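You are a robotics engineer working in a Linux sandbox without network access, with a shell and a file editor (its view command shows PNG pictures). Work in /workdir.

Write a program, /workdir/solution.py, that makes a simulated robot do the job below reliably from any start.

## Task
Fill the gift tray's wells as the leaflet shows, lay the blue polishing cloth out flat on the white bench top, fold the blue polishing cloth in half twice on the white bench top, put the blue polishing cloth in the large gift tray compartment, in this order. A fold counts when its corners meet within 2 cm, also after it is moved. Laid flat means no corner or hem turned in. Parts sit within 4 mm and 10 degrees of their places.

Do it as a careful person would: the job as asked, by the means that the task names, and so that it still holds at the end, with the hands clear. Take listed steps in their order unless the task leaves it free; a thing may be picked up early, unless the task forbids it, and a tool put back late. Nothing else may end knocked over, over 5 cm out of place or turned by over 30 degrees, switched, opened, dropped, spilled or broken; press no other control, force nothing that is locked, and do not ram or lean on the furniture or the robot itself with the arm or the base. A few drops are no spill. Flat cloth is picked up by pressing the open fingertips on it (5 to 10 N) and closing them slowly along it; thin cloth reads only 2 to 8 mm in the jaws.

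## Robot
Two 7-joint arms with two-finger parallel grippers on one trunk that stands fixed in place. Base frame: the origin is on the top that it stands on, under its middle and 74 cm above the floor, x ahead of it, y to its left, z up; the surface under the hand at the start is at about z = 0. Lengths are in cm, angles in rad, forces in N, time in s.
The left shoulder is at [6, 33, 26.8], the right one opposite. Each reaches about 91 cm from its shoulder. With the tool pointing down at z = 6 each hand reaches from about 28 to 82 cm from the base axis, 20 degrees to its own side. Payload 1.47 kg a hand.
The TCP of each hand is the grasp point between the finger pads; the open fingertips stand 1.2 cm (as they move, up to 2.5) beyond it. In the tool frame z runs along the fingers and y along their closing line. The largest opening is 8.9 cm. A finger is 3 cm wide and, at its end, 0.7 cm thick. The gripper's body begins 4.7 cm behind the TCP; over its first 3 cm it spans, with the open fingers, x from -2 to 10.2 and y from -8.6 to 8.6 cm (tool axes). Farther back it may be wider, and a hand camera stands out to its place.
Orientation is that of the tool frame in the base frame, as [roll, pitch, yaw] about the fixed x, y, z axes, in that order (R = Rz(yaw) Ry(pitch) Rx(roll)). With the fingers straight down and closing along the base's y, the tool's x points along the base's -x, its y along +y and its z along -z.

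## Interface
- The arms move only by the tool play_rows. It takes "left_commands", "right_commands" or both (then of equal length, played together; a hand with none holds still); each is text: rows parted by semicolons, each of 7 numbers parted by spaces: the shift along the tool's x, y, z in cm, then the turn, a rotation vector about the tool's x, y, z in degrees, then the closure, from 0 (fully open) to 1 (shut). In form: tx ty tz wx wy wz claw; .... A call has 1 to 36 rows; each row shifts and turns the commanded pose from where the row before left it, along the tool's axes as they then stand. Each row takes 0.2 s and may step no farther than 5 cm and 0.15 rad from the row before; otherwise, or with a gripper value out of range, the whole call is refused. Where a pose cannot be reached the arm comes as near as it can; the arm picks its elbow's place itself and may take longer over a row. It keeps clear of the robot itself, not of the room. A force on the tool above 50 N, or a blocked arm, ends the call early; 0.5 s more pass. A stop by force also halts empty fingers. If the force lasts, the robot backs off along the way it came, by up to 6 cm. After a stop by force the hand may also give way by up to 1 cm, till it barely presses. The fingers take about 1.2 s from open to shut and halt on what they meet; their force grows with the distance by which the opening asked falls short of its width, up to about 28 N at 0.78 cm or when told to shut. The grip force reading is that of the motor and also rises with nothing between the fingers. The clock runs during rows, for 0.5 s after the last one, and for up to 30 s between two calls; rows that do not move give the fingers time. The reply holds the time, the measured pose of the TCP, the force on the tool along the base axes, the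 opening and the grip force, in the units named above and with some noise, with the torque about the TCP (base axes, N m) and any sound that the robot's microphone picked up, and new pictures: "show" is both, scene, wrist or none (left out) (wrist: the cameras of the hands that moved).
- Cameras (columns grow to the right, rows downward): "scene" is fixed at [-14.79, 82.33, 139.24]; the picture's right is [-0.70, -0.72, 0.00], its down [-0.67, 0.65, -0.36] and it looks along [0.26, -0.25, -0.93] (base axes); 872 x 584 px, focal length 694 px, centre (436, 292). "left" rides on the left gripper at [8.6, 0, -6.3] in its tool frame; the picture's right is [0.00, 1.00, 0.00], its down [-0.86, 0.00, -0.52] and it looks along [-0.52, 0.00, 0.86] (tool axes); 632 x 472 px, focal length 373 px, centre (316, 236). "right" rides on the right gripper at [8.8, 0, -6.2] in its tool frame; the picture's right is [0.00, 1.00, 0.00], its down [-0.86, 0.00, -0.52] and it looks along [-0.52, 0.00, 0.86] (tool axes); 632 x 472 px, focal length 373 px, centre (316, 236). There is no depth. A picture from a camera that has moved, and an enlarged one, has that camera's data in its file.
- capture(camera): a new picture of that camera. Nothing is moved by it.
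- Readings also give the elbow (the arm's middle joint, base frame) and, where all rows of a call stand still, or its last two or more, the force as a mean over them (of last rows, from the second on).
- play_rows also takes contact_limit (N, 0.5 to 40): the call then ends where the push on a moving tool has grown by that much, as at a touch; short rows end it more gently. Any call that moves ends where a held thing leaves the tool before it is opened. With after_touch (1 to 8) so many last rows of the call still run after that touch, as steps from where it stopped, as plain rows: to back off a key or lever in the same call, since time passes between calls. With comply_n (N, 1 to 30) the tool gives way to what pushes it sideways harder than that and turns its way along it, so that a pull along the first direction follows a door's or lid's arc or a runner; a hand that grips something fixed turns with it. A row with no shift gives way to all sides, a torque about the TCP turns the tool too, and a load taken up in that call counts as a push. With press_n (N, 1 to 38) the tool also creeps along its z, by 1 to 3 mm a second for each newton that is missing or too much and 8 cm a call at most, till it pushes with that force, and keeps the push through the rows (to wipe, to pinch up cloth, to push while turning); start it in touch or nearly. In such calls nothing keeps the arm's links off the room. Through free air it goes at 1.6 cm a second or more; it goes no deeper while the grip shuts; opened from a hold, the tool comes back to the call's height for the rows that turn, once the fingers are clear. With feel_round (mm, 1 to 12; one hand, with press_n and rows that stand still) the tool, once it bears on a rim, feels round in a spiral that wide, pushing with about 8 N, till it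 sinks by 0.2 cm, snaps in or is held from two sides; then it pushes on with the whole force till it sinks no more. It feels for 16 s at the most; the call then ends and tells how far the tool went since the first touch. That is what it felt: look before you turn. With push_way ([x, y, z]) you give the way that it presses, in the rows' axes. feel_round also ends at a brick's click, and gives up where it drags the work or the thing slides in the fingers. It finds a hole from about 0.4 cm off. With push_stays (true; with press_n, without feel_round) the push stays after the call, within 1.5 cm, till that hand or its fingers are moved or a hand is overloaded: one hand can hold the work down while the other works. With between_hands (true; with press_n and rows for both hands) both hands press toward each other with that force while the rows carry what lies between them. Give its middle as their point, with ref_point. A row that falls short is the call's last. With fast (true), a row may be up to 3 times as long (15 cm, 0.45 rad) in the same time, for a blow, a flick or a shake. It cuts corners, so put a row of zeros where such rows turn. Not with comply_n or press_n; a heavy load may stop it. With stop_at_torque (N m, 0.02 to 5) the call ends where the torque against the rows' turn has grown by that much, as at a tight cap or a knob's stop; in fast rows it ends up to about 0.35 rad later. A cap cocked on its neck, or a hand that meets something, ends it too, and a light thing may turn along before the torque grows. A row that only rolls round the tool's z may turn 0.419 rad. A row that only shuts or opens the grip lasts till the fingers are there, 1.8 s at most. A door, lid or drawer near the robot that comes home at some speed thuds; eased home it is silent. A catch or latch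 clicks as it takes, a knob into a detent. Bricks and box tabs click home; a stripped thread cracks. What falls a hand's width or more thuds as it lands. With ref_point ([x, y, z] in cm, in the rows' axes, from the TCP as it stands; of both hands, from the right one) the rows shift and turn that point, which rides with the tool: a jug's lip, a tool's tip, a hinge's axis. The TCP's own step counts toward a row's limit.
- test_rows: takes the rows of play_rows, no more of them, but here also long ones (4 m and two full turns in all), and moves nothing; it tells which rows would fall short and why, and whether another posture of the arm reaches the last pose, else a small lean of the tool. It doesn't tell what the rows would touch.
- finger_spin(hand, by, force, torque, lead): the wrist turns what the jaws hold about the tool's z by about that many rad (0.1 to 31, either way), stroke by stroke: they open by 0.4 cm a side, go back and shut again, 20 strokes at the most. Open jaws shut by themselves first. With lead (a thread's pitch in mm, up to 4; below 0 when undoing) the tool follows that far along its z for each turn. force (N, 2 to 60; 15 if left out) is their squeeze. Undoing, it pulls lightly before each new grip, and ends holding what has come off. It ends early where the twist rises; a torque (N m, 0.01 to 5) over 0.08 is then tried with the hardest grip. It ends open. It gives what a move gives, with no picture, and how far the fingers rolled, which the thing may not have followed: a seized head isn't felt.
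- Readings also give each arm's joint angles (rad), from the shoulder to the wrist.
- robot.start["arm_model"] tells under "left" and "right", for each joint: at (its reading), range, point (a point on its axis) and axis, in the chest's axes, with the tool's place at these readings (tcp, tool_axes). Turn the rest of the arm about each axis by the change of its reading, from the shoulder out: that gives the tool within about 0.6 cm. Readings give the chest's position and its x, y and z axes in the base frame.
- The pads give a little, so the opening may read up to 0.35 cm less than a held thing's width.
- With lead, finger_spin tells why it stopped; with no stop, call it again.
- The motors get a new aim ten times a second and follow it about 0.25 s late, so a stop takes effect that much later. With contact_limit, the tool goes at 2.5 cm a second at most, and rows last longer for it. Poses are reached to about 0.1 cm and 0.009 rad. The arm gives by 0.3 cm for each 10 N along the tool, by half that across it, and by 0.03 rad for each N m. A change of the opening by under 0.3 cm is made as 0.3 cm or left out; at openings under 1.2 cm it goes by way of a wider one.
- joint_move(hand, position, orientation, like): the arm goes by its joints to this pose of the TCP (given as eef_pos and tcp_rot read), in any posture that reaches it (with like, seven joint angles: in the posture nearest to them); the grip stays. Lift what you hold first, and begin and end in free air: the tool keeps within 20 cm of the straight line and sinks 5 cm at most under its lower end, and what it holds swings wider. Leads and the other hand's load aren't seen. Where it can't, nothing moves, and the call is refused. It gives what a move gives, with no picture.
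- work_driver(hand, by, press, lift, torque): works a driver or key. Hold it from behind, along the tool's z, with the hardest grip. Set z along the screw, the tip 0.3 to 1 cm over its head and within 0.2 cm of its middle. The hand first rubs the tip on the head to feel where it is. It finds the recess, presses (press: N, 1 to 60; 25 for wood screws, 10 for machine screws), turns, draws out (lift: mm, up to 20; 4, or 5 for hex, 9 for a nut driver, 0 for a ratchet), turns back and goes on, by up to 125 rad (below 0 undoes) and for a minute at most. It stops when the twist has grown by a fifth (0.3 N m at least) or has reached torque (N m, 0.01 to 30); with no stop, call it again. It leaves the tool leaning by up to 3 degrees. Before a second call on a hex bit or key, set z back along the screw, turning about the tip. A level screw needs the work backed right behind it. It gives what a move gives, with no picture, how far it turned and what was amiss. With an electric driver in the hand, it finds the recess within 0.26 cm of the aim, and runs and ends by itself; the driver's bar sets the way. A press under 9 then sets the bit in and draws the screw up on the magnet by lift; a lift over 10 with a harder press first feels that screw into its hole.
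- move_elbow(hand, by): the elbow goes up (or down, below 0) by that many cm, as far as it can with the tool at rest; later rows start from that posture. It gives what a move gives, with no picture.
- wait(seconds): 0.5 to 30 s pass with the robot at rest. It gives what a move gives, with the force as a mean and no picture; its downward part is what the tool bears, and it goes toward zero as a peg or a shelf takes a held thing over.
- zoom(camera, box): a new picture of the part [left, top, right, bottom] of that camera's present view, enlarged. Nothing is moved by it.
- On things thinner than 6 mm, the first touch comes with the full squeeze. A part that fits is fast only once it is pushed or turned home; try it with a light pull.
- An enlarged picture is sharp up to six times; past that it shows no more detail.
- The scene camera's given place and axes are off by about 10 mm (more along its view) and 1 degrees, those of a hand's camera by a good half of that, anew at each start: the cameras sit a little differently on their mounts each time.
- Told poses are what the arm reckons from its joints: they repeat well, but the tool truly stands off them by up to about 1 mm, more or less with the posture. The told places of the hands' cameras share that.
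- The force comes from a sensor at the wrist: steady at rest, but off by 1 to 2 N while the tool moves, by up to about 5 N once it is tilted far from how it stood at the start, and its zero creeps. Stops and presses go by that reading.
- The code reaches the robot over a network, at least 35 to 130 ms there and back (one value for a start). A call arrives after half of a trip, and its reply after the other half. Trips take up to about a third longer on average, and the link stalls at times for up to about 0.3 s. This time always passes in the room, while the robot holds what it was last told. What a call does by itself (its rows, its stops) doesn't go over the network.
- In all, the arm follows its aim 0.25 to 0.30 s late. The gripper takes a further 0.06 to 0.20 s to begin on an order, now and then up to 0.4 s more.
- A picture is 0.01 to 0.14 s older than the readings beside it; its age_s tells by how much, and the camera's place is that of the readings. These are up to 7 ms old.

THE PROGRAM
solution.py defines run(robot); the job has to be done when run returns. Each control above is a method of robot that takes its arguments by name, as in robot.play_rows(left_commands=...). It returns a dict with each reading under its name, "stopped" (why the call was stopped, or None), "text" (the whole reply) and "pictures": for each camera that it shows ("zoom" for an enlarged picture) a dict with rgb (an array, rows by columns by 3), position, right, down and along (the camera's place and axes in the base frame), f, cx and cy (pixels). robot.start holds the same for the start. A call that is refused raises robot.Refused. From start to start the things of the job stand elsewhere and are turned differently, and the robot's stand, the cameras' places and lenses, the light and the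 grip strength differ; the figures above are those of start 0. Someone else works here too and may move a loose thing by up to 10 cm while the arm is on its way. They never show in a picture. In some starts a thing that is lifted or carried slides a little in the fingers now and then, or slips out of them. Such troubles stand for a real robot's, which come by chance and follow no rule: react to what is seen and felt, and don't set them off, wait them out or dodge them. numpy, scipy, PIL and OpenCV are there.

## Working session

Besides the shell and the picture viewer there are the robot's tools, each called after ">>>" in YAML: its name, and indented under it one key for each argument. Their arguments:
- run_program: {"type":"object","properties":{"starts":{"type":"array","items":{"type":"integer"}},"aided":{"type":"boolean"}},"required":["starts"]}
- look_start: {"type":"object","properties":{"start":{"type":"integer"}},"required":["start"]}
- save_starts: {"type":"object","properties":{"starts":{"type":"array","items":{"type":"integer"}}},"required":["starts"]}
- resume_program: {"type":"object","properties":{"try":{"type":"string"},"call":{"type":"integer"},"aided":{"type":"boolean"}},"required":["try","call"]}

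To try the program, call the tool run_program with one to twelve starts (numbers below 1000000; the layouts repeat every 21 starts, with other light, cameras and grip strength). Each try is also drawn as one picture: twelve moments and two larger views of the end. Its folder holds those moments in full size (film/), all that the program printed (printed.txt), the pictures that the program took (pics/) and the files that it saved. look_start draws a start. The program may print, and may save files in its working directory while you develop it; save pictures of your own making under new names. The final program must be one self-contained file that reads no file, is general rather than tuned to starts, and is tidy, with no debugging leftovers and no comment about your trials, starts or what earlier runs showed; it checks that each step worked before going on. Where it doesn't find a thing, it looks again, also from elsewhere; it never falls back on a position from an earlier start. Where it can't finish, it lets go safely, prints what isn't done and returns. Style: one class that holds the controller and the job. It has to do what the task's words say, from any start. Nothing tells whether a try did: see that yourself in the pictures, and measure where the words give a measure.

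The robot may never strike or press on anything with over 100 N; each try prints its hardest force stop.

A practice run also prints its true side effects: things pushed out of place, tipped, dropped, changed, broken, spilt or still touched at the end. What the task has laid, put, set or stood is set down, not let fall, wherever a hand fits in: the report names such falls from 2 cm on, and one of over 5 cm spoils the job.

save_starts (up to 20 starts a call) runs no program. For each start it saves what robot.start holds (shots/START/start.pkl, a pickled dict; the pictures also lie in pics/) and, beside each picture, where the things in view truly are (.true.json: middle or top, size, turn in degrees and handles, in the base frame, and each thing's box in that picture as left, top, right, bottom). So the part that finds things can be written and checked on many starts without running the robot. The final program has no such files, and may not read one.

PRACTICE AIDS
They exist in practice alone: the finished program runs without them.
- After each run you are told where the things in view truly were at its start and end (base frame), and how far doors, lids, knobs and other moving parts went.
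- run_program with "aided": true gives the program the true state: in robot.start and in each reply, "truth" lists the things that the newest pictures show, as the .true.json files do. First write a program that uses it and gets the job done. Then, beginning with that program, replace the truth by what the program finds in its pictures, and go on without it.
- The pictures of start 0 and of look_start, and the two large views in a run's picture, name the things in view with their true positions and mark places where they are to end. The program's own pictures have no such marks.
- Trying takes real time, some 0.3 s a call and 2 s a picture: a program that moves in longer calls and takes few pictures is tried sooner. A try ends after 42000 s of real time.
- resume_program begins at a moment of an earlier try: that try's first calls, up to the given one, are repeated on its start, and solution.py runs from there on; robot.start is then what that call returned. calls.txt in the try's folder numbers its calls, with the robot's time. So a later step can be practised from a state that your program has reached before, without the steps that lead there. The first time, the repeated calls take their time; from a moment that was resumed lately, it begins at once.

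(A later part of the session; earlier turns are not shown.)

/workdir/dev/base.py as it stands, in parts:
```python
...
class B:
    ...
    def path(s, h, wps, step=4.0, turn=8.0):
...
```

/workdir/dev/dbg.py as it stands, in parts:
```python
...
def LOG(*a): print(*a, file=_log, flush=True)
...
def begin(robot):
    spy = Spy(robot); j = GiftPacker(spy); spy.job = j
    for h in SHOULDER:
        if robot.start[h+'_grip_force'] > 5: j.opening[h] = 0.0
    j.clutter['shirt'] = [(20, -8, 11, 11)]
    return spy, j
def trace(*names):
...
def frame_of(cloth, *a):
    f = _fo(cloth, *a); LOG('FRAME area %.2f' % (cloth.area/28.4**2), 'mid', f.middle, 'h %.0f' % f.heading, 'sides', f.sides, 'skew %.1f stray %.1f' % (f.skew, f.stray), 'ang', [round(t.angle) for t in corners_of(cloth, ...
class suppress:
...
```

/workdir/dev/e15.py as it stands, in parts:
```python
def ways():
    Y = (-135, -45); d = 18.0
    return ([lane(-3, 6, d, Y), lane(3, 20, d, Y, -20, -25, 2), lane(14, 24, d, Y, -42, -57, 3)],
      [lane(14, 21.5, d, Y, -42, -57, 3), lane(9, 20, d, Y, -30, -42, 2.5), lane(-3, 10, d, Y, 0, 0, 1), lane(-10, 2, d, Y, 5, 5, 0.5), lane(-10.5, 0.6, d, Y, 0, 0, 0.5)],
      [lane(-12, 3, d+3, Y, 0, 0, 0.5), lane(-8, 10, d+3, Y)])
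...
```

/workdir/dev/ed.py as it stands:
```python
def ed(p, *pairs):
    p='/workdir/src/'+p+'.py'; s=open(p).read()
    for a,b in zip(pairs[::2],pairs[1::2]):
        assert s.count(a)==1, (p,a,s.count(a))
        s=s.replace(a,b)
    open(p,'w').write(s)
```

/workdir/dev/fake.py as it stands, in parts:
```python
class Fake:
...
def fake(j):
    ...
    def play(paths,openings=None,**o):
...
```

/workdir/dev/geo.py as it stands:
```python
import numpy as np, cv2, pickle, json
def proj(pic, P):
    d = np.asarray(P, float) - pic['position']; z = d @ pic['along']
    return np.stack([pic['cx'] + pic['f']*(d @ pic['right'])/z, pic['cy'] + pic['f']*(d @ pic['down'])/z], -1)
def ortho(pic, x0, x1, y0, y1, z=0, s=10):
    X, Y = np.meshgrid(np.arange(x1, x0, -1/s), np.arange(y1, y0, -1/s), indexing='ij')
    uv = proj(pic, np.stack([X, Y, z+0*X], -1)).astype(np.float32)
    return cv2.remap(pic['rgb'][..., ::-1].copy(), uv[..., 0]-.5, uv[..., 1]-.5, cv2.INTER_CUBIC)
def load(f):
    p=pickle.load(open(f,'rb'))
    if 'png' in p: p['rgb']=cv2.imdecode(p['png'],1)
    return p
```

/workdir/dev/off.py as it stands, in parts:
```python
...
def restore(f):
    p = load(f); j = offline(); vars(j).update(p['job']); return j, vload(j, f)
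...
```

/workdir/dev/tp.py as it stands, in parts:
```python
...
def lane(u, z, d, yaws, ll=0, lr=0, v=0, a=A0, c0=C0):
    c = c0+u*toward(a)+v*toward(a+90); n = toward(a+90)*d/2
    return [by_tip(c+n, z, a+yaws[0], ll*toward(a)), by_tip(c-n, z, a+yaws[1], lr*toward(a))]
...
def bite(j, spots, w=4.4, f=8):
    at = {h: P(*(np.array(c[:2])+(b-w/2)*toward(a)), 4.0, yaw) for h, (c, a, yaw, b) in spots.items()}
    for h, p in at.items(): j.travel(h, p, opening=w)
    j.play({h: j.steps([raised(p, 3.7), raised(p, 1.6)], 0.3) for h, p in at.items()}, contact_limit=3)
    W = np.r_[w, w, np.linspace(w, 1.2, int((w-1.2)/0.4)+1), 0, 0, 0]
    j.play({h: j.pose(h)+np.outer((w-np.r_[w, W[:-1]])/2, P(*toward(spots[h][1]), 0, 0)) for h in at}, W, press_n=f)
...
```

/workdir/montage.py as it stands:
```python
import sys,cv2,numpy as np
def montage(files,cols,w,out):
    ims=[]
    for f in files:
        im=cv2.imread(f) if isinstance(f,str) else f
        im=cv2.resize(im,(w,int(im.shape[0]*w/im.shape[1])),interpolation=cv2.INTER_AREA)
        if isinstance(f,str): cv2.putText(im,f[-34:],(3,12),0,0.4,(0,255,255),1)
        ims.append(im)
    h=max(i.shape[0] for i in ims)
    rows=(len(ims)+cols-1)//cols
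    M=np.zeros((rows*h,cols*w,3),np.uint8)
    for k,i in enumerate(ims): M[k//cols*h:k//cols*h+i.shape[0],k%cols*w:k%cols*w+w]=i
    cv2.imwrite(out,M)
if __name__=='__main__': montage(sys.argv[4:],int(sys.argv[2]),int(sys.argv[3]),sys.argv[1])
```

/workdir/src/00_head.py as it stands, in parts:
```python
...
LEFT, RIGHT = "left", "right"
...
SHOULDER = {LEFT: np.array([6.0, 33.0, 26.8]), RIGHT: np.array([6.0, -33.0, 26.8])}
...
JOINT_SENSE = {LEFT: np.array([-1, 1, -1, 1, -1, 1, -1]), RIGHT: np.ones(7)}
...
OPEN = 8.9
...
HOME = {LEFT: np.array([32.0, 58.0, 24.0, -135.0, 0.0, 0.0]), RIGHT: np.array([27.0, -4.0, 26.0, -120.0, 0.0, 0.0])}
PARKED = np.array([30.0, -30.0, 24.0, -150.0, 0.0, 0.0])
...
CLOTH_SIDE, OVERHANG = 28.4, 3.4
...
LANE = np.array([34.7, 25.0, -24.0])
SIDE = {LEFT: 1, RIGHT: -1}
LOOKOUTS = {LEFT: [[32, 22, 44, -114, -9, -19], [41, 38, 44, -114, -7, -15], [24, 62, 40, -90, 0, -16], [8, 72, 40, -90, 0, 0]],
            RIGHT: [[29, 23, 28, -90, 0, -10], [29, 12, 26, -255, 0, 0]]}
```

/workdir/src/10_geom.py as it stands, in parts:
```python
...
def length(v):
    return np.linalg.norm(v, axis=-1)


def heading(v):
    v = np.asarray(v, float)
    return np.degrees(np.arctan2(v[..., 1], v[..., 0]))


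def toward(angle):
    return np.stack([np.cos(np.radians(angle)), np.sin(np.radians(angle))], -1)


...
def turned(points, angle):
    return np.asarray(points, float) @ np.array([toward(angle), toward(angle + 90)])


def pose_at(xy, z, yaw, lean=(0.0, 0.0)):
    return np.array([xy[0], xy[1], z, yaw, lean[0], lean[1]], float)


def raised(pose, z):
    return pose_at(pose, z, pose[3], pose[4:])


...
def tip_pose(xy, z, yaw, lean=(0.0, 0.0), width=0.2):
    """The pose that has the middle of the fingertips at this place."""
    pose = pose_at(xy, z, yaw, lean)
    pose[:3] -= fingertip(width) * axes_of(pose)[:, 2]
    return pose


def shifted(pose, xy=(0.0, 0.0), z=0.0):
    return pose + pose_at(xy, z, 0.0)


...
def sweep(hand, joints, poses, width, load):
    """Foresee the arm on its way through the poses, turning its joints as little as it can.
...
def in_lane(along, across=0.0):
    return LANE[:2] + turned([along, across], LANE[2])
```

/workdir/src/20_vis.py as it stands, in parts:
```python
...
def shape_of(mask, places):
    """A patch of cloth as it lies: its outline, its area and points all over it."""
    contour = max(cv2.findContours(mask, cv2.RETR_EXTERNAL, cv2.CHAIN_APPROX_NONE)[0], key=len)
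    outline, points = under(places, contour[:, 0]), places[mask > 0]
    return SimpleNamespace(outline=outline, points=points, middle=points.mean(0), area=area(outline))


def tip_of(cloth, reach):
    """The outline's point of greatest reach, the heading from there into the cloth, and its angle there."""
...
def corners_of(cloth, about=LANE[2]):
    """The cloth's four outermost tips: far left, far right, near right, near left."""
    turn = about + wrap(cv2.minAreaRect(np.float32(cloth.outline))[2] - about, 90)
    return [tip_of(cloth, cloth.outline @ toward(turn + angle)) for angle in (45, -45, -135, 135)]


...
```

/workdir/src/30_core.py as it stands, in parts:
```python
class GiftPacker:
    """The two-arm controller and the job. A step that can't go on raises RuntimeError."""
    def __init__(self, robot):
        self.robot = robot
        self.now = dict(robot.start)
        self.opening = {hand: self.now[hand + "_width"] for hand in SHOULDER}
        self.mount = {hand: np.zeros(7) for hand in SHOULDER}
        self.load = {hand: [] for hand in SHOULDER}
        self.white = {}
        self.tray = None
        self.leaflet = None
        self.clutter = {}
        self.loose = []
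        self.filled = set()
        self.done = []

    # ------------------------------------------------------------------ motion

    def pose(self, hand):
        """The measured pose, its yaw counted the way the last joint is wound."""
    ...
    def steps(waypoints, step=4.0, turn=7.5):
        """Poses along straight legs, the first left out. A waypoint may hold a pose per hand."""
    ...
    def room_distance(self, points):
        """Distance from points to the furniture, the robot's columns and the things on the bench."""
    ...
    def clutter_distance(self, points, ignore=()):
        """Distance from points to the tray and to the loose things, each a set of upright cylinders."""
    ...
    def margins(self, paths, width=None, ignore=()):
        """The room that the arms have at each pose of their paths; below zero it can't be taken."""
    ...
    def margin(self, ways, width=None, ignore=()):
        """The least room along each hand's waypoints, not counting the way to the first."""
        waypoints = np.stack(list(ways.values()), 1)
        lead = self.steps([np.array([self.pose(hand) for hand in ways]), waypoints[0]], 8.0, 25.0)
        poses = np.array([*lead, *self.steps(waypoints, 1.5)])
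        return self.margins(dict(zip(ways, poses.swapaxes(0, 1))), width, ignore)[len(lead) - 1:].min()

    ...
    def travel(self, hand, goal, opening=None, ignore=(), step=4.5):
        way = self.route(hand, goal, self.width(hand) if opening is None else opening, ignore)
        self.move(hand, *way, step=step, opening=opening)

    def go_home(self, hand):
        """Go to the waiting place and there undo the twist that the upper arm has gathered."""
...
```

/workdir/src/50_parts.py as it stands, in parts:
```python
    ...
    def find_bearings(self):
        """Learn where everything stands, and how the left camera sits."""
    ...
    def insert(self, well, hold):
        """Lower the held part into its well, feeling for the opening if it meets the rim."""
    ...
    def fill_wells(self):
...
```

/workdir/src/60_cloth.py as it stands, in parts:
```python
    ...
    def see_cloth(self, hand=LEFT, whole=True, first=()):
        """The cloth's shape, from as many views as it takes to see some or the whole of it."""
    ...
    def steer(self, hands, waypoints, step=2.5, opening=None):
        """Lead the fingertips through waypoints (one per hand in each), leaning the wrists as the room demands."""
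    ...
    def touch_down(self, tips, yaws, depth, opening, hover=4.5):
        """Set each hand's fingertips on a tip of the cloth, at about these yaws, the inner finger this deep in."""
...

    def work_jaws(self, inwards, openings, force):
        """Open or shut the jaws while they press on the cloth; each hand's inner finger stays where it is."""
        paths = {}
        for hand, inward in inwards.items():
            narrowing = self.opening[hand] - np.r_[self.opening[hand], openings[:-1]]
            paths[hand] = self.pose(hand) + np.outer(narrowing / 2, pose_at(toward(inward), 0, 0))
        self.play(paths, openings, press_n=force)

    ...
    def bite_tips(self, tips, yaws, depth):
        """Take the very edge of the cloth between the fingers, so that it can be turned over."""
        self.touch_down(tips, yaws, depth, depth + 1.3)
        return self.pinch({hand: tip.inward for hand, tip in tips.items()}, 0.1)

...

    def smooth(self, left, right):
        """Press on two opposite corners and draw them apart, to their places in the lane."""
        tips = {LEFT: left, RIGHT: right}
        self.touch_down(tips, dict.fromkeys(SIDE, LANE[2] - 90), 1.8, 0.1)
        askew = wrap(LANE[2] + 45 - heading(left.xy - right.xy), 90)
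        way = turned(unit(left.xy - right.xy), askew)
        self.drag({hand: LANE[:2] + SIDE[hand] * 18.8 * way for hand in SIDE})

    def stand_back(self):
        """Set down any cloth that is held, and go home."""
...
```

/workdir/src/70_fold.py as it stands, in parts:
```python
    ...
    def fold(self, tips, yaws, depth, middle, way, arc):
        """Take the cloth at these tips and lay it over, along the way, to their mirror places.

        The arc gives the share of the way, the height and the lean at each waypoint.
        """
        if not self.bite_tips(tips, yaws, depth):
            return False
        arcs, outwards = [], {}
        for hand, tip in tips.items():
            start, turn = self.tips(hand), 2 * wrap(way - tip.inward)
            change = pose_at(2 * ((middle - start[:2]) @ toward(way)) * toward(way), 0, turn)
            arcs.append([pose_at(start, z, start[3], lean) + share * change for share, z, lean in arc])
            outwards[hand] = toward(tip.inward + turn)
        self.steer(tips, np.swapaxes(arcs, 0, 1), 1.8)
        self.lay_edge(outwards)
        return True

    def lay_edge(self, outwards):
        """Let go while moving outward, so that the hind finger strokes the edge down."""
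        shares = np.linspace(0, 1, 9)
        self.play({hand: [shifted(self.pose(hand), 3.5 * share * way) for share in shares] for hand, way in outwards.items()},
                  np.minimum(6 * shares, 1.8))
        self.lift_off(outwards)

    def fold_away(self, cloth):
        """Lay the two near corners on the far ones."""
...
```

View /workdir/start0/pics/000_scene.png

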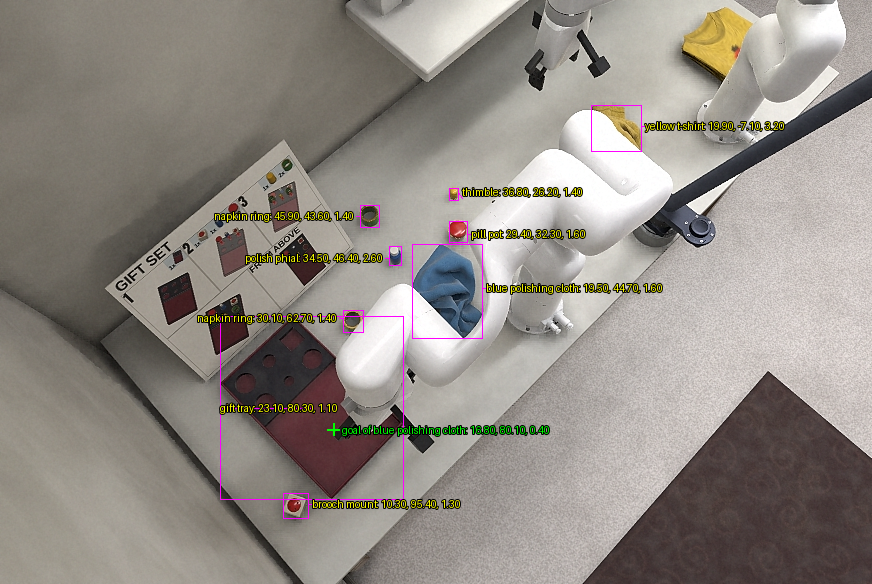

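```bash
cd /workdir && cat mk.sh; tail -n 6 dev/state.py | cut -c1-200; cat dev/off.py | cut -c1-220; cat dev/fake.py | cut -c1-220; cat tmp/f1.py | cut -c1-200; nproc; grep -h -A0 "polishing" start0/pics/*.json | head -3 | cut -c1-100; ls shots | head -30
```

```text
cat src/[0-8]*.py dev/dbg.py "$@" > solution.py; python3 -m py_compile solution.py
STATE = _pk.loads(b'\x80\x04\x95\xaf#\x00\x00\x00\x00\x00\x00}\x94(\x8c\x05mount\x94}\x94(\x8c\x04left\x94\x8c\x16numpy._core.multiarray\x94\x8c\x0c_reconstruct\x94\x93\x94\x8c\x05numpy\x94\x8c\x07nda
def resume(robot):
    s, j = begin(robot); vars(j).update(STATE); j.clutter.pop('cloth', None); return s, j
import glob, pickle, sys
src=''.join(open(f).read() for f in sorted(glob.glob('/workdir/src/[0-8]*.py')))
exec(compile(src,'src','exec'))
np.set_printoptions(precision=2, suppress=True, linewidth=200)
P = lambda *a: np.array((list(a)+[0, 0])[:6], float)
def offline(n=1):
    return GiftPacker(SimpleNamespace(start=pickle.load(open(f'/workdir/shots/{n}/start.pkl','rb'))))
sys.path[:0]=['/workdir/dev','/workdir']
from geo import load
from montage import montage
def vload(j, f):
    p = load(f); j.now.update(p['st']); v = j.view_of(p['cam'], p); v.truth = p['truth']; v.rgb = p['rgb']; v.file = f; v.p = p; return v
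KIND = {'brooch mount':'brooch','polish phial':'phial','pill pot':'pot','thimble':'thimble','napkin ring':'ring'}
def restore(f):
    p = load(f); j = offline(); vars(j).update(p['job']); return j, vload(j, f)
def why(j, v, kind, floor=0.0):
    for px in outlines(v, *part_colour(v, kind), convex=kind!="phial"):
        flat = to_level(v, px, 2.2+floor); f = robust_fit(lambda x: part_errors(v, PARTS[kind], px, x, floor), flat.mean(0))
        print(v.file[-8:], kind, px.mean(0), f.x, 'area %.2f' % (area(flat)/PARTS[kind].width**2), stands_out(v, kind, px), 'err', np.percentile(abs(f.fun), [50, 75]), 'room %.1f' % j.room_distance(np.linspace([*flat.mea
def show(v, kind, c, floor=0.0, size=110):
    q0 = np.round(to_pixels(v, np.r_[c, floor+2.0])); k = 330/size
    im = cv2.resize(cv2.getRectSubPix(v.rgb[..., ::-1].copy(), (size, size), tuple(q0-.5)), None, fx=k, fy=k, interpolation=cv2.INTER_CUBIC); im = (255*(im/255.)**0.7).astype(np.uint8)
    for px in outlines(v, *part_colour(v, kind), convex=kind!="phial"):
        for q in px: cv2.circle(im, tuple(((q-q0+size/2)*k).astype(int)), 1, (0, 255, 0))
    for z, r in PARTS[kind].profile:
        for q in to_pixels(v, at_height(c+r*toward(np.arange(0, 360, 8.)), floor+z)): cv2.circle(im, tuple(((q-q0+size/2)*k).astype(int)), 0, (255, 255, 0))
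    return im
class Fake:
    """kinematic stand-in"""
    def __init__(s,j): s.j=j
def fake(j):
    import time
    t=[time.time()]
    def play(paths,openings=None,**o):
        m=j.margins({h:np.array(p) for h,p in paths.items()}).min()
        for h,p in paths.items():
            p=np.array(p); st=np.vstack([j.pose(h),p]); A=axes_of(st)
            assert length(np.diff(st[:,:3],axis=0)).max()<5 and Rotation.from_matrix(A[:-1].transpose(0,2,1)@A[1:]).magnitude().max()<0.15
            if openings is not None: j.opening[h]=np.ravel(openings)[-1]; j.now[h+'_width']=max(0.3,j.opening[h])
            p[-1,2]=max(p[-1,2],2.5*-axes_of(p[-1])[2,2])
            j.now[h+'_joint angles']=sweep(h,j.now[h+'_joint angles'],p,1,[]).joints; j.now[h+'_eef_pos']=p[-1,:3]; j.now[h+'_tcp_rot']=Rotation.from_matrix(axes_of(p[-1])).as_euler('xyz')
        import traceback
        print('%.0fs'%(time.time()-t[0]),'>'.join(x.name for x in traceback.extract_stack()[-5:-1] if x.name not in('<module>','follow','move'))[-40:],'m=%.1f'%m,*[np.round(j.pose(h)).astype(int) for h in paths]); t[0]=t
    j.play=play
exec(open('/workdir/dev/off.py').read()); exec(open('/workdir/dev/fake.py').read())
j,v=restore('/workdir/runs/056_start2/c046.pkl'); fake(j)
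def sq(c,a,w,h):
    X=np.dstack(np.meshgrid(np.arange(-20,70,.12),np.arange(-10,90,.12))); m=np.uint8((abs(turned(X-c,-a))<[w/2,h/2]).all(-1)); return shape_of(m,X)
j.go_home=lambda h:j.travel(h,HOME[h]); j.rest=lambda *a:0
j.stand_back(); j.fold_away(sq(LANE[:2],-24,28.4,28.4))
Q=[sq(in_lane(7),-24,14.4,28.4),sq(in_lane(7,-7),-24,14.4,14.4),sq([24,50],0,14.4,14.4),sq([-0.6,50],0,14.4,14.4)]
def see(hand=LEFT,whole=True,first=()):
    j.travel(hand,np.array([*first,*LOOKOUTS[hand]][0],float)); return Q.pop(0)
j.see_cloth=see
j.fold_across(); b=j.slide_to_edge(); j.take_by_back(b); j.lay_in_tray()
2
0
1
10
11
12
13
14
15
16
17
18
19
2
20
21
22
23
24
25
26
27
28
29
3
30
31
32
33
34
35
```

```bash
cd /workdir && cat > tmp/g1.py <<'E'
exec(open('/workdir/dev/off.py').read()); exec(open('/workdir/dev/fake.py').read())
j,v=restore('/workdir/runs/056_start2/c046.pkl'); fake(j)
j.go_home=lambda h:j.travel(h,HOME[h]); j.rest=lambda *a:0
j.stand_back()
for h in SIDE:
    home=HOME[h]; q=[np.radians(heading(home[:2] - SHOULDER[h][:2])) * JOINT_SENSE[h][0], -0.3, 0.0, 2.3, 0.0, 1.1, 0.0]
    j.now[h+'_joint angles']=sweep(h,q,np.tile(home,(3,1)),OPEN,[]).joints; j.now[h+'_width']=0.3
print(j.leaflet)
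def ab(along,z,apart,yaws,splay=0,back=0,across=0):
    splay=np.broadcast_to(splay,2); back=np.broadcast_to(back,2)
    return [tip_pose(in_lane(along,across+s*apart/2),z,LANE[2]+y,turned([-b,s*p],LANE[2])) for s,y,p,b in zip((1,-1),yaws,splay,back)]
def test(name,W):
    W=np.array(W); out=[]
    for k in range(1,len(W)):
        lead=j.steps([np.array([j.pose(h) for h in SIDE]),*W[:k]],2.5); P_=np.array([*lead,*j.steps(W[k-1:k+1],1.5)])
        m=j.margins(dict(zip(SIDE,P_.swapaxes(0,1))))[len(lead):]
        each=[]
        for i,h in enumerate(SIDE):
            a=sweep(h,j.now[h+'_joint angles'],P_[:,i],0.3,[]); each+=[a.room[len(lead):].min(),(np.minimum(j.room_distance(a.centres),j.clutter_distance(a.centres))-a.radii)[len(lead):].min()]
        out.append('%.1f(%s)'%(m.min(),' '.join('%.0f'%e for e in each)))
    print(name,*out)
for u0 in (-15,-18):
  for sp in (35,45):
    test(f'relay {u0} {sp}',[ab(-12,3,23.5,(-135,-45)),ab(-8,14,22,(-100,-80),sp*0.7),ab(u0,29,23.5,(-90,-90),sp),ab(u0+5,22,23,(-90,-90),sp),ab(0,12,23,(-80,-100),(sp-10,sp)),ab(8,4,23,(-60,-120),(15,25),10),ab(12,0.5,23,(-45,-135),0,0)])
for yr in (-180,-135,45,0):
    test(f'first {yr}',[ab(-5,10,25,(-45,yr)),ab(-15,29,29,(-45,yr),10),ab(-12,18,29,(-45,yr),10),ab(2,6,29,(-45,yr),10,10,-2),ab(17,1,29,(-45,yr),0,22,-3)])
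    test(f'second {yr}',[ab(-5,10,20,(-90,yr)),ab(-15,29,24,(-90,yr),35),ab(-10,22,24,(-90,yr),35),ab(0,12,23,(-80,yr),25),ab(12,0.5,23,(-45,yr),0,0)])
E
python3 tmp/g1.py
```

```text
0s <lambda>>travel m=7.3 [  27   -4   26 -120    0    0]
0s <lambda>>travel m=3.2 [  32   58   24 -135    0    0]
[42.11 72.6  -1.25]
relay -15 35 1.9(2 3 10 2) 1.4(7 10 10 1) 2.1(10 13 9 2) 4.5(9 5 7 6) 3.5(8 4 8 8) 1.4(8 1 10 1)
relay -15 45 2.0(2 3 8 2) -1.1(8 9 8 -1) -0.3(11 12 8 -0) 0.9(10 3 1 5) 2.1(8 3 2 3) -3.7(8 1 -4 1)
relay -18 35 1.9(2 3 10 2) -0.6(7 10 10 -1) 0.1(9 12 9 0) 4.0(9 5 7 4) 3.5(8 4 8 8) 1.4(8 1 10 1)
relay -18 45 2.0(2 3 8 2) -3.3(8 9 8 -3) -2.7(10 12 8 -3) -1.0(10 3 -1 2) -0.3(8 3 -0 3) -4.6(8 1 -5 1)
first -180 4.3(5 7 13 4) 4.5(6 11 12 4) 5.6(6 7 10 6) 2.4(6 3 10 2)
second -180 1.0(4 6 10 1) 1.6(10 14 9 2) 4.5(9 5 8 6) 0.9(9 1 9 1)
first -135 4.3(5 7 14 4) 4.5(6 11 12 4) 5.6(6 7 10 6) 2.5(6 3 10 2)
second -135 1.0(4 6 10 1) 1.7(10 14 9 2) 4.5(9 5 8 6) 0.9(9 1 9 1)
first 45 4.3(5 7 7 4) 4.5(6 11 9 4) 2.6(6 7 9 3) 1.4(6 3 9 1)
second 45 1.2(4 6 7 1) 1.8(10 14 9 2) 4.5(9 5 5 6) 0.9(9 1 2 1)
first 0 3.6(5 7 14 4) 3.9(6 11 12 4) 5.4(6 7 10 5) 2.8(6 3 10 3)
second 0 1.1(4 6 10 1) 1.8(10 14 9 2) 4.5(9 5 8 6) 0.9(9 1 9 1)
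```

```bash
cd /workdir && cp src/60_cloth.py tmp/60_old.py && python3 - <<'E'
s=open('src/60_cloth.py').read()
a=s.index('    def work_jaws'); b=s.index('    def smooth(')
new='''    def bite(self, tips, yaws, depth=3.3, hover=4.5):
        """Pinch up the very edge of the cloth: pressing on the bench, the outer finger sweeps it against the inner.

        Tells whether all hands hold some; if not, all let go again.
        """
        opening = depth + 1.3
        self.touch_down(tips, yaws, depth, opening, hover)
        openings = np.r_[opening, opening, np.arange(opening, 1.1, -0.4), 0, 0, 0]
        sweeps = (opening - np.r_[opening, openings[:-1]]) / 2
        self.play({hand: [shifted(self.pose(hand), by * toward(tip.inward)) for by in sweeps] for hand, tip in tips.items()},
                  openings, press_n=8)
        if self.holds_cloth(tips):
            return True
        self.lay_edge({hand: tip.inward + 180 for hand, tip in tips.items()})
        return False

    def holds_cloth(self, hands):
        return min(map(self.width, hands)) > 0.08

    def lift_off(self, hands):
        self.steer(hands, [[raised(self.tips(hand), max(5.0, self.tips(hand)[2])) for hand in hands]])

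    def lay_edge(self, outwards, z=0.45):
        """Let go while moving outward, so that the hind finger strokes the edge down."""
        shares = np.r_[0, np.linspace(0, 1, 9)]
        self.play({hand: [shifted(self.pose(hand), 3.5 * share * toward(way), z - self.tips(hand)[2]) for share in shares]
                   for hand, way in outwards.items()}, np.minimum(6 * shares, 1.8))
        self.lift_off(outwards)

    def release(self, hands):
        self.play({hand: [self.pose(hand)] for hand in hands}, 4.5)
        self.lift_off(hands)

    def drag(self, goals):
        """Slide the fingertips to these places while they press on the cloth, and lift them off."""
        shares = np.r_[0, 0, 0, np.linspace(0, 1, 10)]
        self.play({hand: [shifted(self.pose(hand), share * (xy - self.pose(hand)[:2])) for share in shares]
                   for hand, xy in goals.items()}, press_n=3.5)
        self.lift_off(goals)

    # ------------------------------------------------------------------ spreading the cloth

    @staticmethod
    def abreast(along, z, apart, yaws, splay=0.0, back=0.0):
        """Fingertip poses side by side in the lane, with yaws counted from it and the wrists leaning apart and back."""
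        middle = min(0.0, 12 - apart / 2) * (along > 0)
        return [pose_at(in_lane(along, middle + side * apart / 2), z, LANE[2] + yaw, turned([-back, side * splay], LANE[2]))
                for side, yaw in zip(SIDE.values(), yaws)]

    def hands_apart(self):
        return length(self.tips(LEFT)[:3] - self.tips(RIGHT)[:3])

    def hang(self, yaws, most):
        """Lift the cloth over the near end of the lane and draw it taut, this far at most. Gives its width there."""
        apart = np.clip(self.hands_apart() - 3, 17.0, 20.0)
        self.steer(SIDE, [[raised(self.tips(hand), 3.0) for hand in SIDE],
                          self.abreast(-7, 14, apart, yaws, 20), self.abreast(-17, 29, apart, yaws, 32)])
        way, gains = toward(LANE[2] + 90), np.arange(0.0, (most - apart) / 2, 0.2)
        taut = self.play({hand: [shifted(self.pose(hand), SIDE[hand] * gain * way) for gain in gains] for hand in SIDE}, contact_limit=2.0)
        if not self.holds_cloth(SIDE):
            raise RuntimeError("the cloth slipped out of the fingers")
        return self.hands_apart() - 1.0 * taut

    def draw_out(self, cloth):
        """Let the cloth hang from one tip and lay it out lengthwise, so that a corner trails behind."""
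        tips = [tip_of(cloth, cloth.outline @ toward(angle)) for angle in range(0, 360, 30)]
        tips.sort(key=lambda tip: max(0, abs(length(tip.xy - SHOULDER[LEFT][:2]) - 33) - 9) - length(tip.xy - cloth.middle) + self.random.normal())
        self.travel(RIGHT, PARKED)
        for tip in tips:
            with suppress(RuntimeError):
                self.bite({LEFT: tip}, {LEFT: -120}, hover=7.5)
                break
        if self.opening[LEFT] > 0:
            raise RuntimeError("the cloth couldn't be pinched")
        yaw = LANE[2] - 70
        self.steer([LEFT], [[raised(self.tips(LEFT), 9)], [pose_at((31, 37), 39, yaw)], [pose_at((31, 10), 39, yaw)]], 3.5)
        self.steer([LEFT], [[pose_at((31, y), z, yaw)] for y, z in [(11, 32), (39, 4), (45, 1)]])

    def take_trailing_corner(self, hand, yaw, reach):
        for depth in (3.3, 3.8, 4.4):
            cloth = self.see_cloth(hand, whole=False)
            if self.bite({hand: tip_of(cloth, reach(cloth.outline))}, {hand: yaw}, depth, 6.0):
                return
        raise RuntimeError("a corner of the cloth couldn't be pinched")

    def lay_by_hem(self, hanging=(-90, -90), landing=(-45, -135)):
        """With two neighbouring corners in hand, let the cloth hang and lay it down the lane."""
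        apart = self.hang(hanging, 26.0)
        way = [(-15, 26, 0, 32), (-10, 22, 0, 32), (0, 12, 0.25, 25), (8, 4, 0.7, 12), (12, 0.5, 1, 0)]
        self.steer(SIDE, [self.abreast(along, z, apart, np.add(hanging, share * np.subtract(landing, hanging)), splay)
                          for along, z, share, splay in way])
        self.lay_edge({hand: LANE[2] + yaw + 90 for hand, yaw in zip(SIDE, landing)})

    def open_out(self, cloth):
        """Find two neighbouring corners by letting the cloth hang, and lay it out from them.

        Hung from any point, its lowest point is a corner; hung from both, it is a neighbour of that corner.
        """
        self.draw_out(cloth)
        self.take_trailing_corner(RIGHT, -170, lambda outline: length(outline - self.tips(LEFT)[:2]))
        yaws = (-70, -120)
        apart = self.hang(yaws, 30.0)
        self.steer(SIDE, [self.abreast(along, z, apart, yaws, splay, back)
                          for along, z, splay, back in [(-15, 20, 25, 0), (1, 7, 10, 10), (14, 1, 0, 20)]])
        self.release([LEFT])
        self.take_trailing_corner(LEFT, LANE[2] - 90, lambda outline: -outline @ toward(LANE[2]))
        self.lay_by_hem((-90, -180), (-45, -180))

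'''
s=s[:a]+new+s[b:]
open('src/60_cloth.py','w').write(s)
import sys; sys.path.insert(0,'dev')
from ed import ed
ed('30_core',"        self.done = []\n","        self.done = []\n        self.random = np.random.default_rng(0)\n")
ed('70_fold','self.bite_tips(','self.bite(','''            outwards[hand] = toward(tip.inward + turn)
''','''            outwards[hand] = tip.inward + turn
''','self.lay_edge(outwards)','self.lay_edge(outwards, arc[-1][1])','''    def lay_edge(self, outwards):
        """Let go while moving outward, so that the hind finger strokes the edge down."""
        shares = np.linspace(0, 1, 9)
        self.play({hand: [shifted(self.pose(hand), 3.5 * share * way) for share in shares] for hand, way in outwards.items()},
                  np.minimum(6 * shares, 1.8))
        self.lift_off(outwards)

''','')
E
cat > dev/e30.py <<'E'
def relay(j, cloth):
    left, right = corners_of(cloth)[:1:-1]
    if j.bite({LEFT: left, RIGHT: right}, {LEFT: LANE[2]-135, RIGHT: LANE[2]-45}): j.lay_by_hem()
_hang = GiftPacker.hang
def hang(j, *a):
    r = _hang(j, *a); j.robot.capture(camera='scene'); j.robot.cloth(); return r
GiftPacker.hang = hang
@guarded
def run(robot):
    s, j = begin(robot); j.clutter = {}
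    trace('hang', 'bite')
    j.find_bearings(); j.fill_wells(); j.go_home(LEFT); j.clutter.pop('cloth')
    LOG('FILLED', j.filled)
    for k in range(4):
        j.stand_back(); cloth = j.see_cloth(); frame_of(cloth); left, right = corners_of(cloth)[:1:-1]
        if k == 3: break
        with suppress(RuntimeError):
            if cloth.area > 0.55*CLOTH_SIDE**2 and length(left.xy-right.xy) > 18: relay(j, cloth)
            else: j.open_out(cloth)
E
cat > tmp/g2.py <<'E'
exec(open('/workdir/dev/off.py').read()); exec(open('/workdir/dev/fake.py').read())
j,v=restore('/workdir/runs/056_start2/c046.pkl'); fake(j)
def sq(c,a,w,h):
    X=np.dstack(np.meshgrid(np.arange(-20,70,.12),np.arange(-10,90,.12))); m=np.uint8((abs(turned(X-c,-a))<[w/2,h/2]).all(-1)); return shape_of(m,X)
j.go_home=lambda h:j.travel(h,HOME[h]); j.rest=lambda *a:0
j.stand_back()
Q=[sq([31,24],45,12,12),sq(in_lane(2),21,14,14)]
def see(hand=LEFT,whole=True,first=()):
    for p in np.array([*first,*LOOKOUTS[hand]],float):
        if j.margin({hand:[p,p]})>0.5: j.travel(hand,p); return Q.pop(0)
j.see_cloth=see
j.open_out(sq([20,45],0,14,14)); j.stand_back()
left,right=corners_of(sq(LANE[:2],-24,28.4,28.4))[:1:-1]
j.bite({LEFT: left, RIGHT: right}, {LEFT: LANE[2]-135, RIGHT: LANE[2]-45}); j.lay_by_hem()
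E
sed -i 's/t\[0\]=t$/t[0]=time.time()/' dev/fake.py; python3 tmp/g2.py 2>&1 | cut -c1-140 | tr -s ' '
```

```text
0s <lambda>>travel m=7.3 [ 27 -4 26 -120 0 0]
0s <lambda>>travel m=3.2 [ 32 58 24 -135 0 0]
0s draw_out>travel m=2.2 [ 30 -30 24 -150 0 0]
0s touch_down>travel m=3.0 [ 26 51 10 -45 0 0]
0s open_out>draw_out>bite>touch_down m=2.4 [ 26 51 4 -45 0 0]
0s open_out>draw_out>bite>touch_down m=2.4 [ 26 51 2 -45 0 0]
0s open_out>draw_out>bite m=1.5 [ 25 50 2 -45 0 0]
0s open_out>draw_out>steer m=1.7 [ 31 10 42 -94 0 0]
0s open_out>draw_out>steer m=2.2 [ 31 45 4 -94 0 0]
0s see>travel m=2.3 [ 29 23 28 -90 0 -10]
0s touch_down>travel m=5.5 [ 31 17 8 -180 0 0]
0s out>take_trailing_corner>bite>touch_down m=6.0 [ 31 17 4 -180 0 0]
0s out>take_trailing_corner>bite>touch_down m=7.5 [ 31 17 2 -180 0 0]
0s open_out>take_trailing_corner>bite m=8.0 [ 31 19 2 -180 0 0]
0s open_out>hang>steer m=1.2 [ 24 42 31 -94 13 29] [ 15 22 31 -144 -13 -29]
0s open_out>hang m=-1.0 [ 26 47 31 -94 13 29] [ 13 17 31 -144 -13 -29]
0s open_out>steer m=0.3 [ 52 31 3 -94 -18 8] [ 40 4 3 -144 -18 8]
0s open_out>release m=4.0 [ 52 31 3 -94 -18 8]
0s release>lift_off>steer m=1.0 [ 52 31 7 -94 -18 8]
0s see>travel m=1.0 [ 32 22 44 -114 -9 -19]
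Traceback (most recent call last):
 File "/workdir/tmp/g2.py", line 12, in <module>
 j.open_out(sq([20,45],0,14,14)); j.stand_back()
 ~~~~~~~~~~^^^^^^^^^^^^^^^^^^^^^
 File "src", line 1099, in open_out
 File "src", line 1075, in take_trailing_corner
 File "src", line 1000, in bite
 File "src", line 989, in touch_down
 File "src", line 740, in best_way
RuntimeError: no room for the left hand
```

```bash
cd /workdir && cat >> dev/fake.py <<'E'
def explain(j,h,way,width=4.6):
    lead=j.steps([j.pose(h),way[0]],8.0,25.0); P_=np.array([*lead,*j.steps(way,1.5)]); a=sweep(h,j.now[h+'_joint angles'],P_,width,[]); n=len(lead)-1
    print(np.round(way[0]),'joint %.1f room %.1f clutter %.1f'%(a.room[n:].min(),(j.room_distance(a.centres)-a.radii)[n:].min(),(j.clutter_distance(a.centres)-a.radii)[n:].min()),'all %.1f'%j.margin({h:way},width),a.joints)
_bw=GiftPacker.best_way
def bw(j,h,ways,width,*a,**k):
    try: return _bw(j,h,ways,width,*a,**k)
    except RuntimeError:
        print(j.now[h+'_joint angles'])
        for w in ways[:6]: explain(j,h,w,width)
        raise
GiftPacker.best_way=bw
E
python3 tmp/g2.py 2>&1 | cut -c1-170 | tr -s ' ' | sed -n '21,28p'
```

```text
[-0.71 -0.99 0.67 1.98 0.27 1.77 1.01]
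[ 28. 28. 8. -114. 0. 0.] joint 1.6 room -0.8 clutter 22.4 all -0.8 [-0.6 -0.65 1.13 3.02 1. 0.71 0.73]
[ 28. 28. 8. -114. -12. 0.] joint -0.3 room -3.0 clutter 21.8 all -3.0 [-0.62 -0.67 1.16 3.01 1.02 0.73 0.72]
[ 28. 28. 8. -114. -22. 4.] joint -3.1 room -6.6 clutter 22.3 all -6.6 [-0.56 -0.61 1.08 3.02 0.95 0.67 0.77]
[ 28. 28. 8. -294. 0. 0.] joint 0.7 room 1.6 clutter 14.7 all 0.7 [ 0.27 -0.39 -0.06 3.09 -0.05 0.44 -1.72]
[ 28. 28. 8. -294. -12. 0.] joint -1.1 room -1.6 clutter 14.6 all -1.6 [ 0.31 -0.38 -0.12 3.09 -0.12 0.44 -1.68]
[ 28. 28. 8. -294. -22. 4.] joint -3.8 room -6.1 clutter 14.7 all -6.1 [ 0.31 -0.39 -0.12 3.09 -0.1 0.44 -1.69]
Traceback (most recent call last):
```

```bash
cd /workdir && grep -l move_elbow dev/* tmp/*.py runs/*/calls.txt 2>/dev/null | head; grep -h -B1 -A2 "elbow" runs/*/log.txt 2>/dev/null | cut -c1-220 | head -12
```

```text
runs/036_start1/calls.txt
runs/037_start1/calls.txt
runs/049_start3/calls.txt
```

```bash
cd /workdir && grep -h move_elbow runs/036_start1/calls.txt runs/037_start1/calls.txt runs/049_start3/calls.txt | cut -c1-120 | head -20; n=$(grep -m1 move_elbow runs/049_start3/calls.txt | grep -o '^ *[0-9]*' | tr -d ' '); grep -E "^#($((n-2))|$((n-1))|$n|$((n+1))) " runs/049_start3/log.txt | cut -c1-220
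```

```text
319 605.2 s move_elbow
319 606.0 s move_elbow
111 176.2 s move_elbow
112 177.5 s move_elbow
113 178.3 s move_elbow
```

```bash
cd /workdir && head -8 runs/049_start3/log.txt | cut -c1-220; head -4 runs/037_start1/log.txt | cut -c1-220
```

```text
#1 [1s t=176]  l [ 20.16  83.04  34.14 -90.18   0.14 -18.11] z=34.14 F=[-0.7  0.  -0.2] M=[ 0. -9. -2.] w=1.77 g=25.6 q3,7=1.1,0.2
    !! left hand out of reach, approached as far as the arm can: row 1
[-2.461, -0.241, 1.093, 1.922, 0.166, 1.025, 0.155] [12.5, 33.7, 55.8]
#2 [3s t=178]  l [ 20.17  83.05  34.11 -90.2    0.02 -18.22] z=34.11 F=[-0.6 -0.2 -0.2] M=[ 3. -7. -2.] w=1.77 g=25.2 q3,7=0.8,0.3
    !! left hand out of reach, approached as far as the arm can: row 1
[-2.087, -0.143, 0.777, 1.925, 0.017, 1.012, 0.262] [9.4, 34.41, 56.3]
#3 [4s t=178]  l [ 20.17  83.05  34.13 -90.18   0.14 -18.22] z=34.13 F=[-0.4  0.  -0.2] M=[ 0. -5. -2.] w=1.77 g=24.7 q3,7=0.8,0.3
[-2.087, -0.143, 0.778, 1.925, 0.017, 1.012, 0.262] [9.4, 34.41, 56.3]
#1 cap left rect>outline
RECT (39.416473388671875, 15.203254699707031) -20.43872833251953 [14.6 14.5]
#2 [6s t=589] bite>travel>move l [ 40.4  17.7   3.9 159.3   0.1   0. ] z=3.89 F=[0.1 0.4 0.1] w=7.03 g=0.0 q3,7=-0.4,0.0
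#3 [15s t=591] bite l [ 40.3  17.6   2.2 159.8   0.1   0. ] z=2.17 F=[-0.1 -0.2  0.7] w=7.03 g=0.4 q3,7=-0.3,-0.0
```

```bash
cd /workdir && python3 - <<'E'
import sys; sys.path.insert(0,'dev')
from ed import ed
ed('50_parts',"best = np.argmax(np.minimum(margins, 1.2) - turns / 800 - costs)","best = np.argmax(np.minimum(margins, 1.2) - turns / 800 - costs - 99 * (margins < least))")
ed('60_cloth',"middle = min(0.0, 12 - apart / 2) * (along > 0)","middle = min(0.0, 12 - apart / 2) * np.sign(along)",
"""            cloth = self.see_cloth(hand, whole=False)
""","""            cloth = self.see_cloth(hand, whole=False)
            self.go_home(hand)
""")
E
sed -i 's/^j.go_home=.*/j.rest=lambda *a:0/' tmp/g2.py tmp/f1.py
cat >> dev/fake.py <<'E'
def _gh(j,h):
    j.travel(h,HOME[h]); home=HOME[h]; q=[np.radians(heading(home[:2] - SHOULDER[h][:2])) * JOINT_SENSE[h][0], -0.3, 0.0, 2.3, 0.0, 1.1, 0.0]
    j.now[h+'_joint angles']=sweep(h,q,np.tile(home,(3,1)),OPEN,[]).joints
GiftPacker.go_home=_gh
E
python3 tmp/g2.py 2>&1 | cut -c1-170 | tr -s ' ' | sed -n '14,50p'
```

```text
0s out>take_trailing_corner>bite>touch_down m=6.8 [ 31 17 2 -180 0 0]
0s open_out>take_trailing_corner>bite m=6.9 [ 31 19 2 -180 0 0]
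0s open_out>hang>steer m=1.0 [ 24 42 31 -94 13 29] [ 15 22 31 -144 -13 -29]
0s open_out>hang m=-1.4 [ 26 47 31 -94 13 29] [ 13 17 31 -144 -13 -29]
0s open_out>steer m=0.2 [ 52 31 3 -94 -18 8] [ 40 4 3 -144 -18 8]
0s open_out>release m=4.0 [ 52 31 3 -94 -18 8]
0s release>lift_off>steer m=1.0 [ 52 31 7 -94 -18 8]
0s see>travel m=1.0 [ 32 22 44 -114 -9 -19]
0s _gh>travel m=3.5 [ 32 58 24 -135 0 0]
0s touch_down>travel m=0.8 [ 28 28 8 -114 0 0]
0s out>take_trailing_corner>bite>touch_down m=-0.3 [ 28 28 4 -114 0 0]
0s out>take_trailing_corner>bite>touch_down m=-0.5 [ 28 28 2 -114 0 0]
0s open_out>take_trailing_corner>bite m=-0.3 [ 31 27 2 -114 0 0]
0s lay_by_hem>hang>steer m=1.3 [ 24 42 31 -114 13 29] [ 15 22 31 -204 -13 -29]
0s open_out>lay_by_hem>hang m=0.0 [ 25 45 31 -114 13 29] [ 13 19 31 -204 -13 -29]
0s open_out>lay_by_hem>steer m=1.0 [ 51 31 3 -69 0 0] [ 40 8 3 -204 0 0]
0s open_out>lay_by_hem>lay_edge m=1.6 [ 54 32 3 -69 0 0] [ 39 4 3 -204 0 0]
0s lay_edge>lift_off>steer m=1.0 [ 54 33 7 -69 2 6] [ 39 4 7 -204 -4 -6]
0s _gh>travel m=1.5 [ 27 -4 26 -120 0 0]
0s _gh>travel m=1.5 [ 32 58 24 -135 0 0]
0s touch_down>travel m=1.4 [ 28 43 7 -159 0 0]
0s touch_down>travel m=-0.2 [ 17 18 7 -69 0 0]
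0s bite>touch_down m=-0.2 [ 28 43 4 -159 0 0] [ 17 18 4 -69 0 0]
0s bite>touch_down m=-0.2 [ 28 43 2 -159 0 0] [ 17 18 2 -69 0 0]
0s bite m=-0.2 [ 29 41 2 -159 0 0] [ 19 19 2 -69 0 0]
0s lay_by_hem>hang>steer m=1.1 [ 24 42 31 -114 13 29] [ 15 22 31 -114 -13 -29]
0s lay_by_hem>hang m=-0.2 [ 25 45 31 -114 13 29] [ 13 19 31 -114 -13 -29]
0s lay_by_hem>steer m=0.7 [ 51 31 3 -69 0 0] [ 40 8 3 -159 0 0]
0s lay_by_hem>lay_edge m=1.4 [ 54 32 3 -69 0 0] [ 41 4 3 -159 0 0]
0s lay_edge>lift_off>steer m=0.7 [ 54 33 7 -69 2 6] [ 41 4 7 -159 -11 -17]
```

```bash
cd /workdir && python3 - <<'E'
import sys; sys.path.insert(0,'dev')
from ed import ed
ed('60_cloth',"middle = min(0.0, 12 - apart / 2) * np.sign(along)","middle = min(0.0, 12 - apart / 2) * (along > 0)",
"self.abreast(-17, 29, apart, yaws, 32)","self.abreast(-16, 29, apart, yaws, 30)","self.hang(yaws, 30.0)","self.hang(yaws, 29.0)",
"(-15, 26, 0, 32), (-10, 22, 0, 32)","(-14, 26, 0, 30), (-9, 22, 0, 30)")
E
python3 tmp/g2.py 2>&1 | grep "hang m"; sh mk.sh dev/e30.py
```

```text
0s open_out>hang m=-0.5 [ 26  46  31 -94  12  27] [  14   17   31 -144  -12  -27]
0s open_out>lay_by_hem>hang m=0.3 [  26   44   31 -114   12   27] [  14   19   31 -204  -12  -27]
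0s lay_by_hem>hang m=0.5 [  26   44   31 -114   12   27] [  14   19   31 -114  -12  -27]
```

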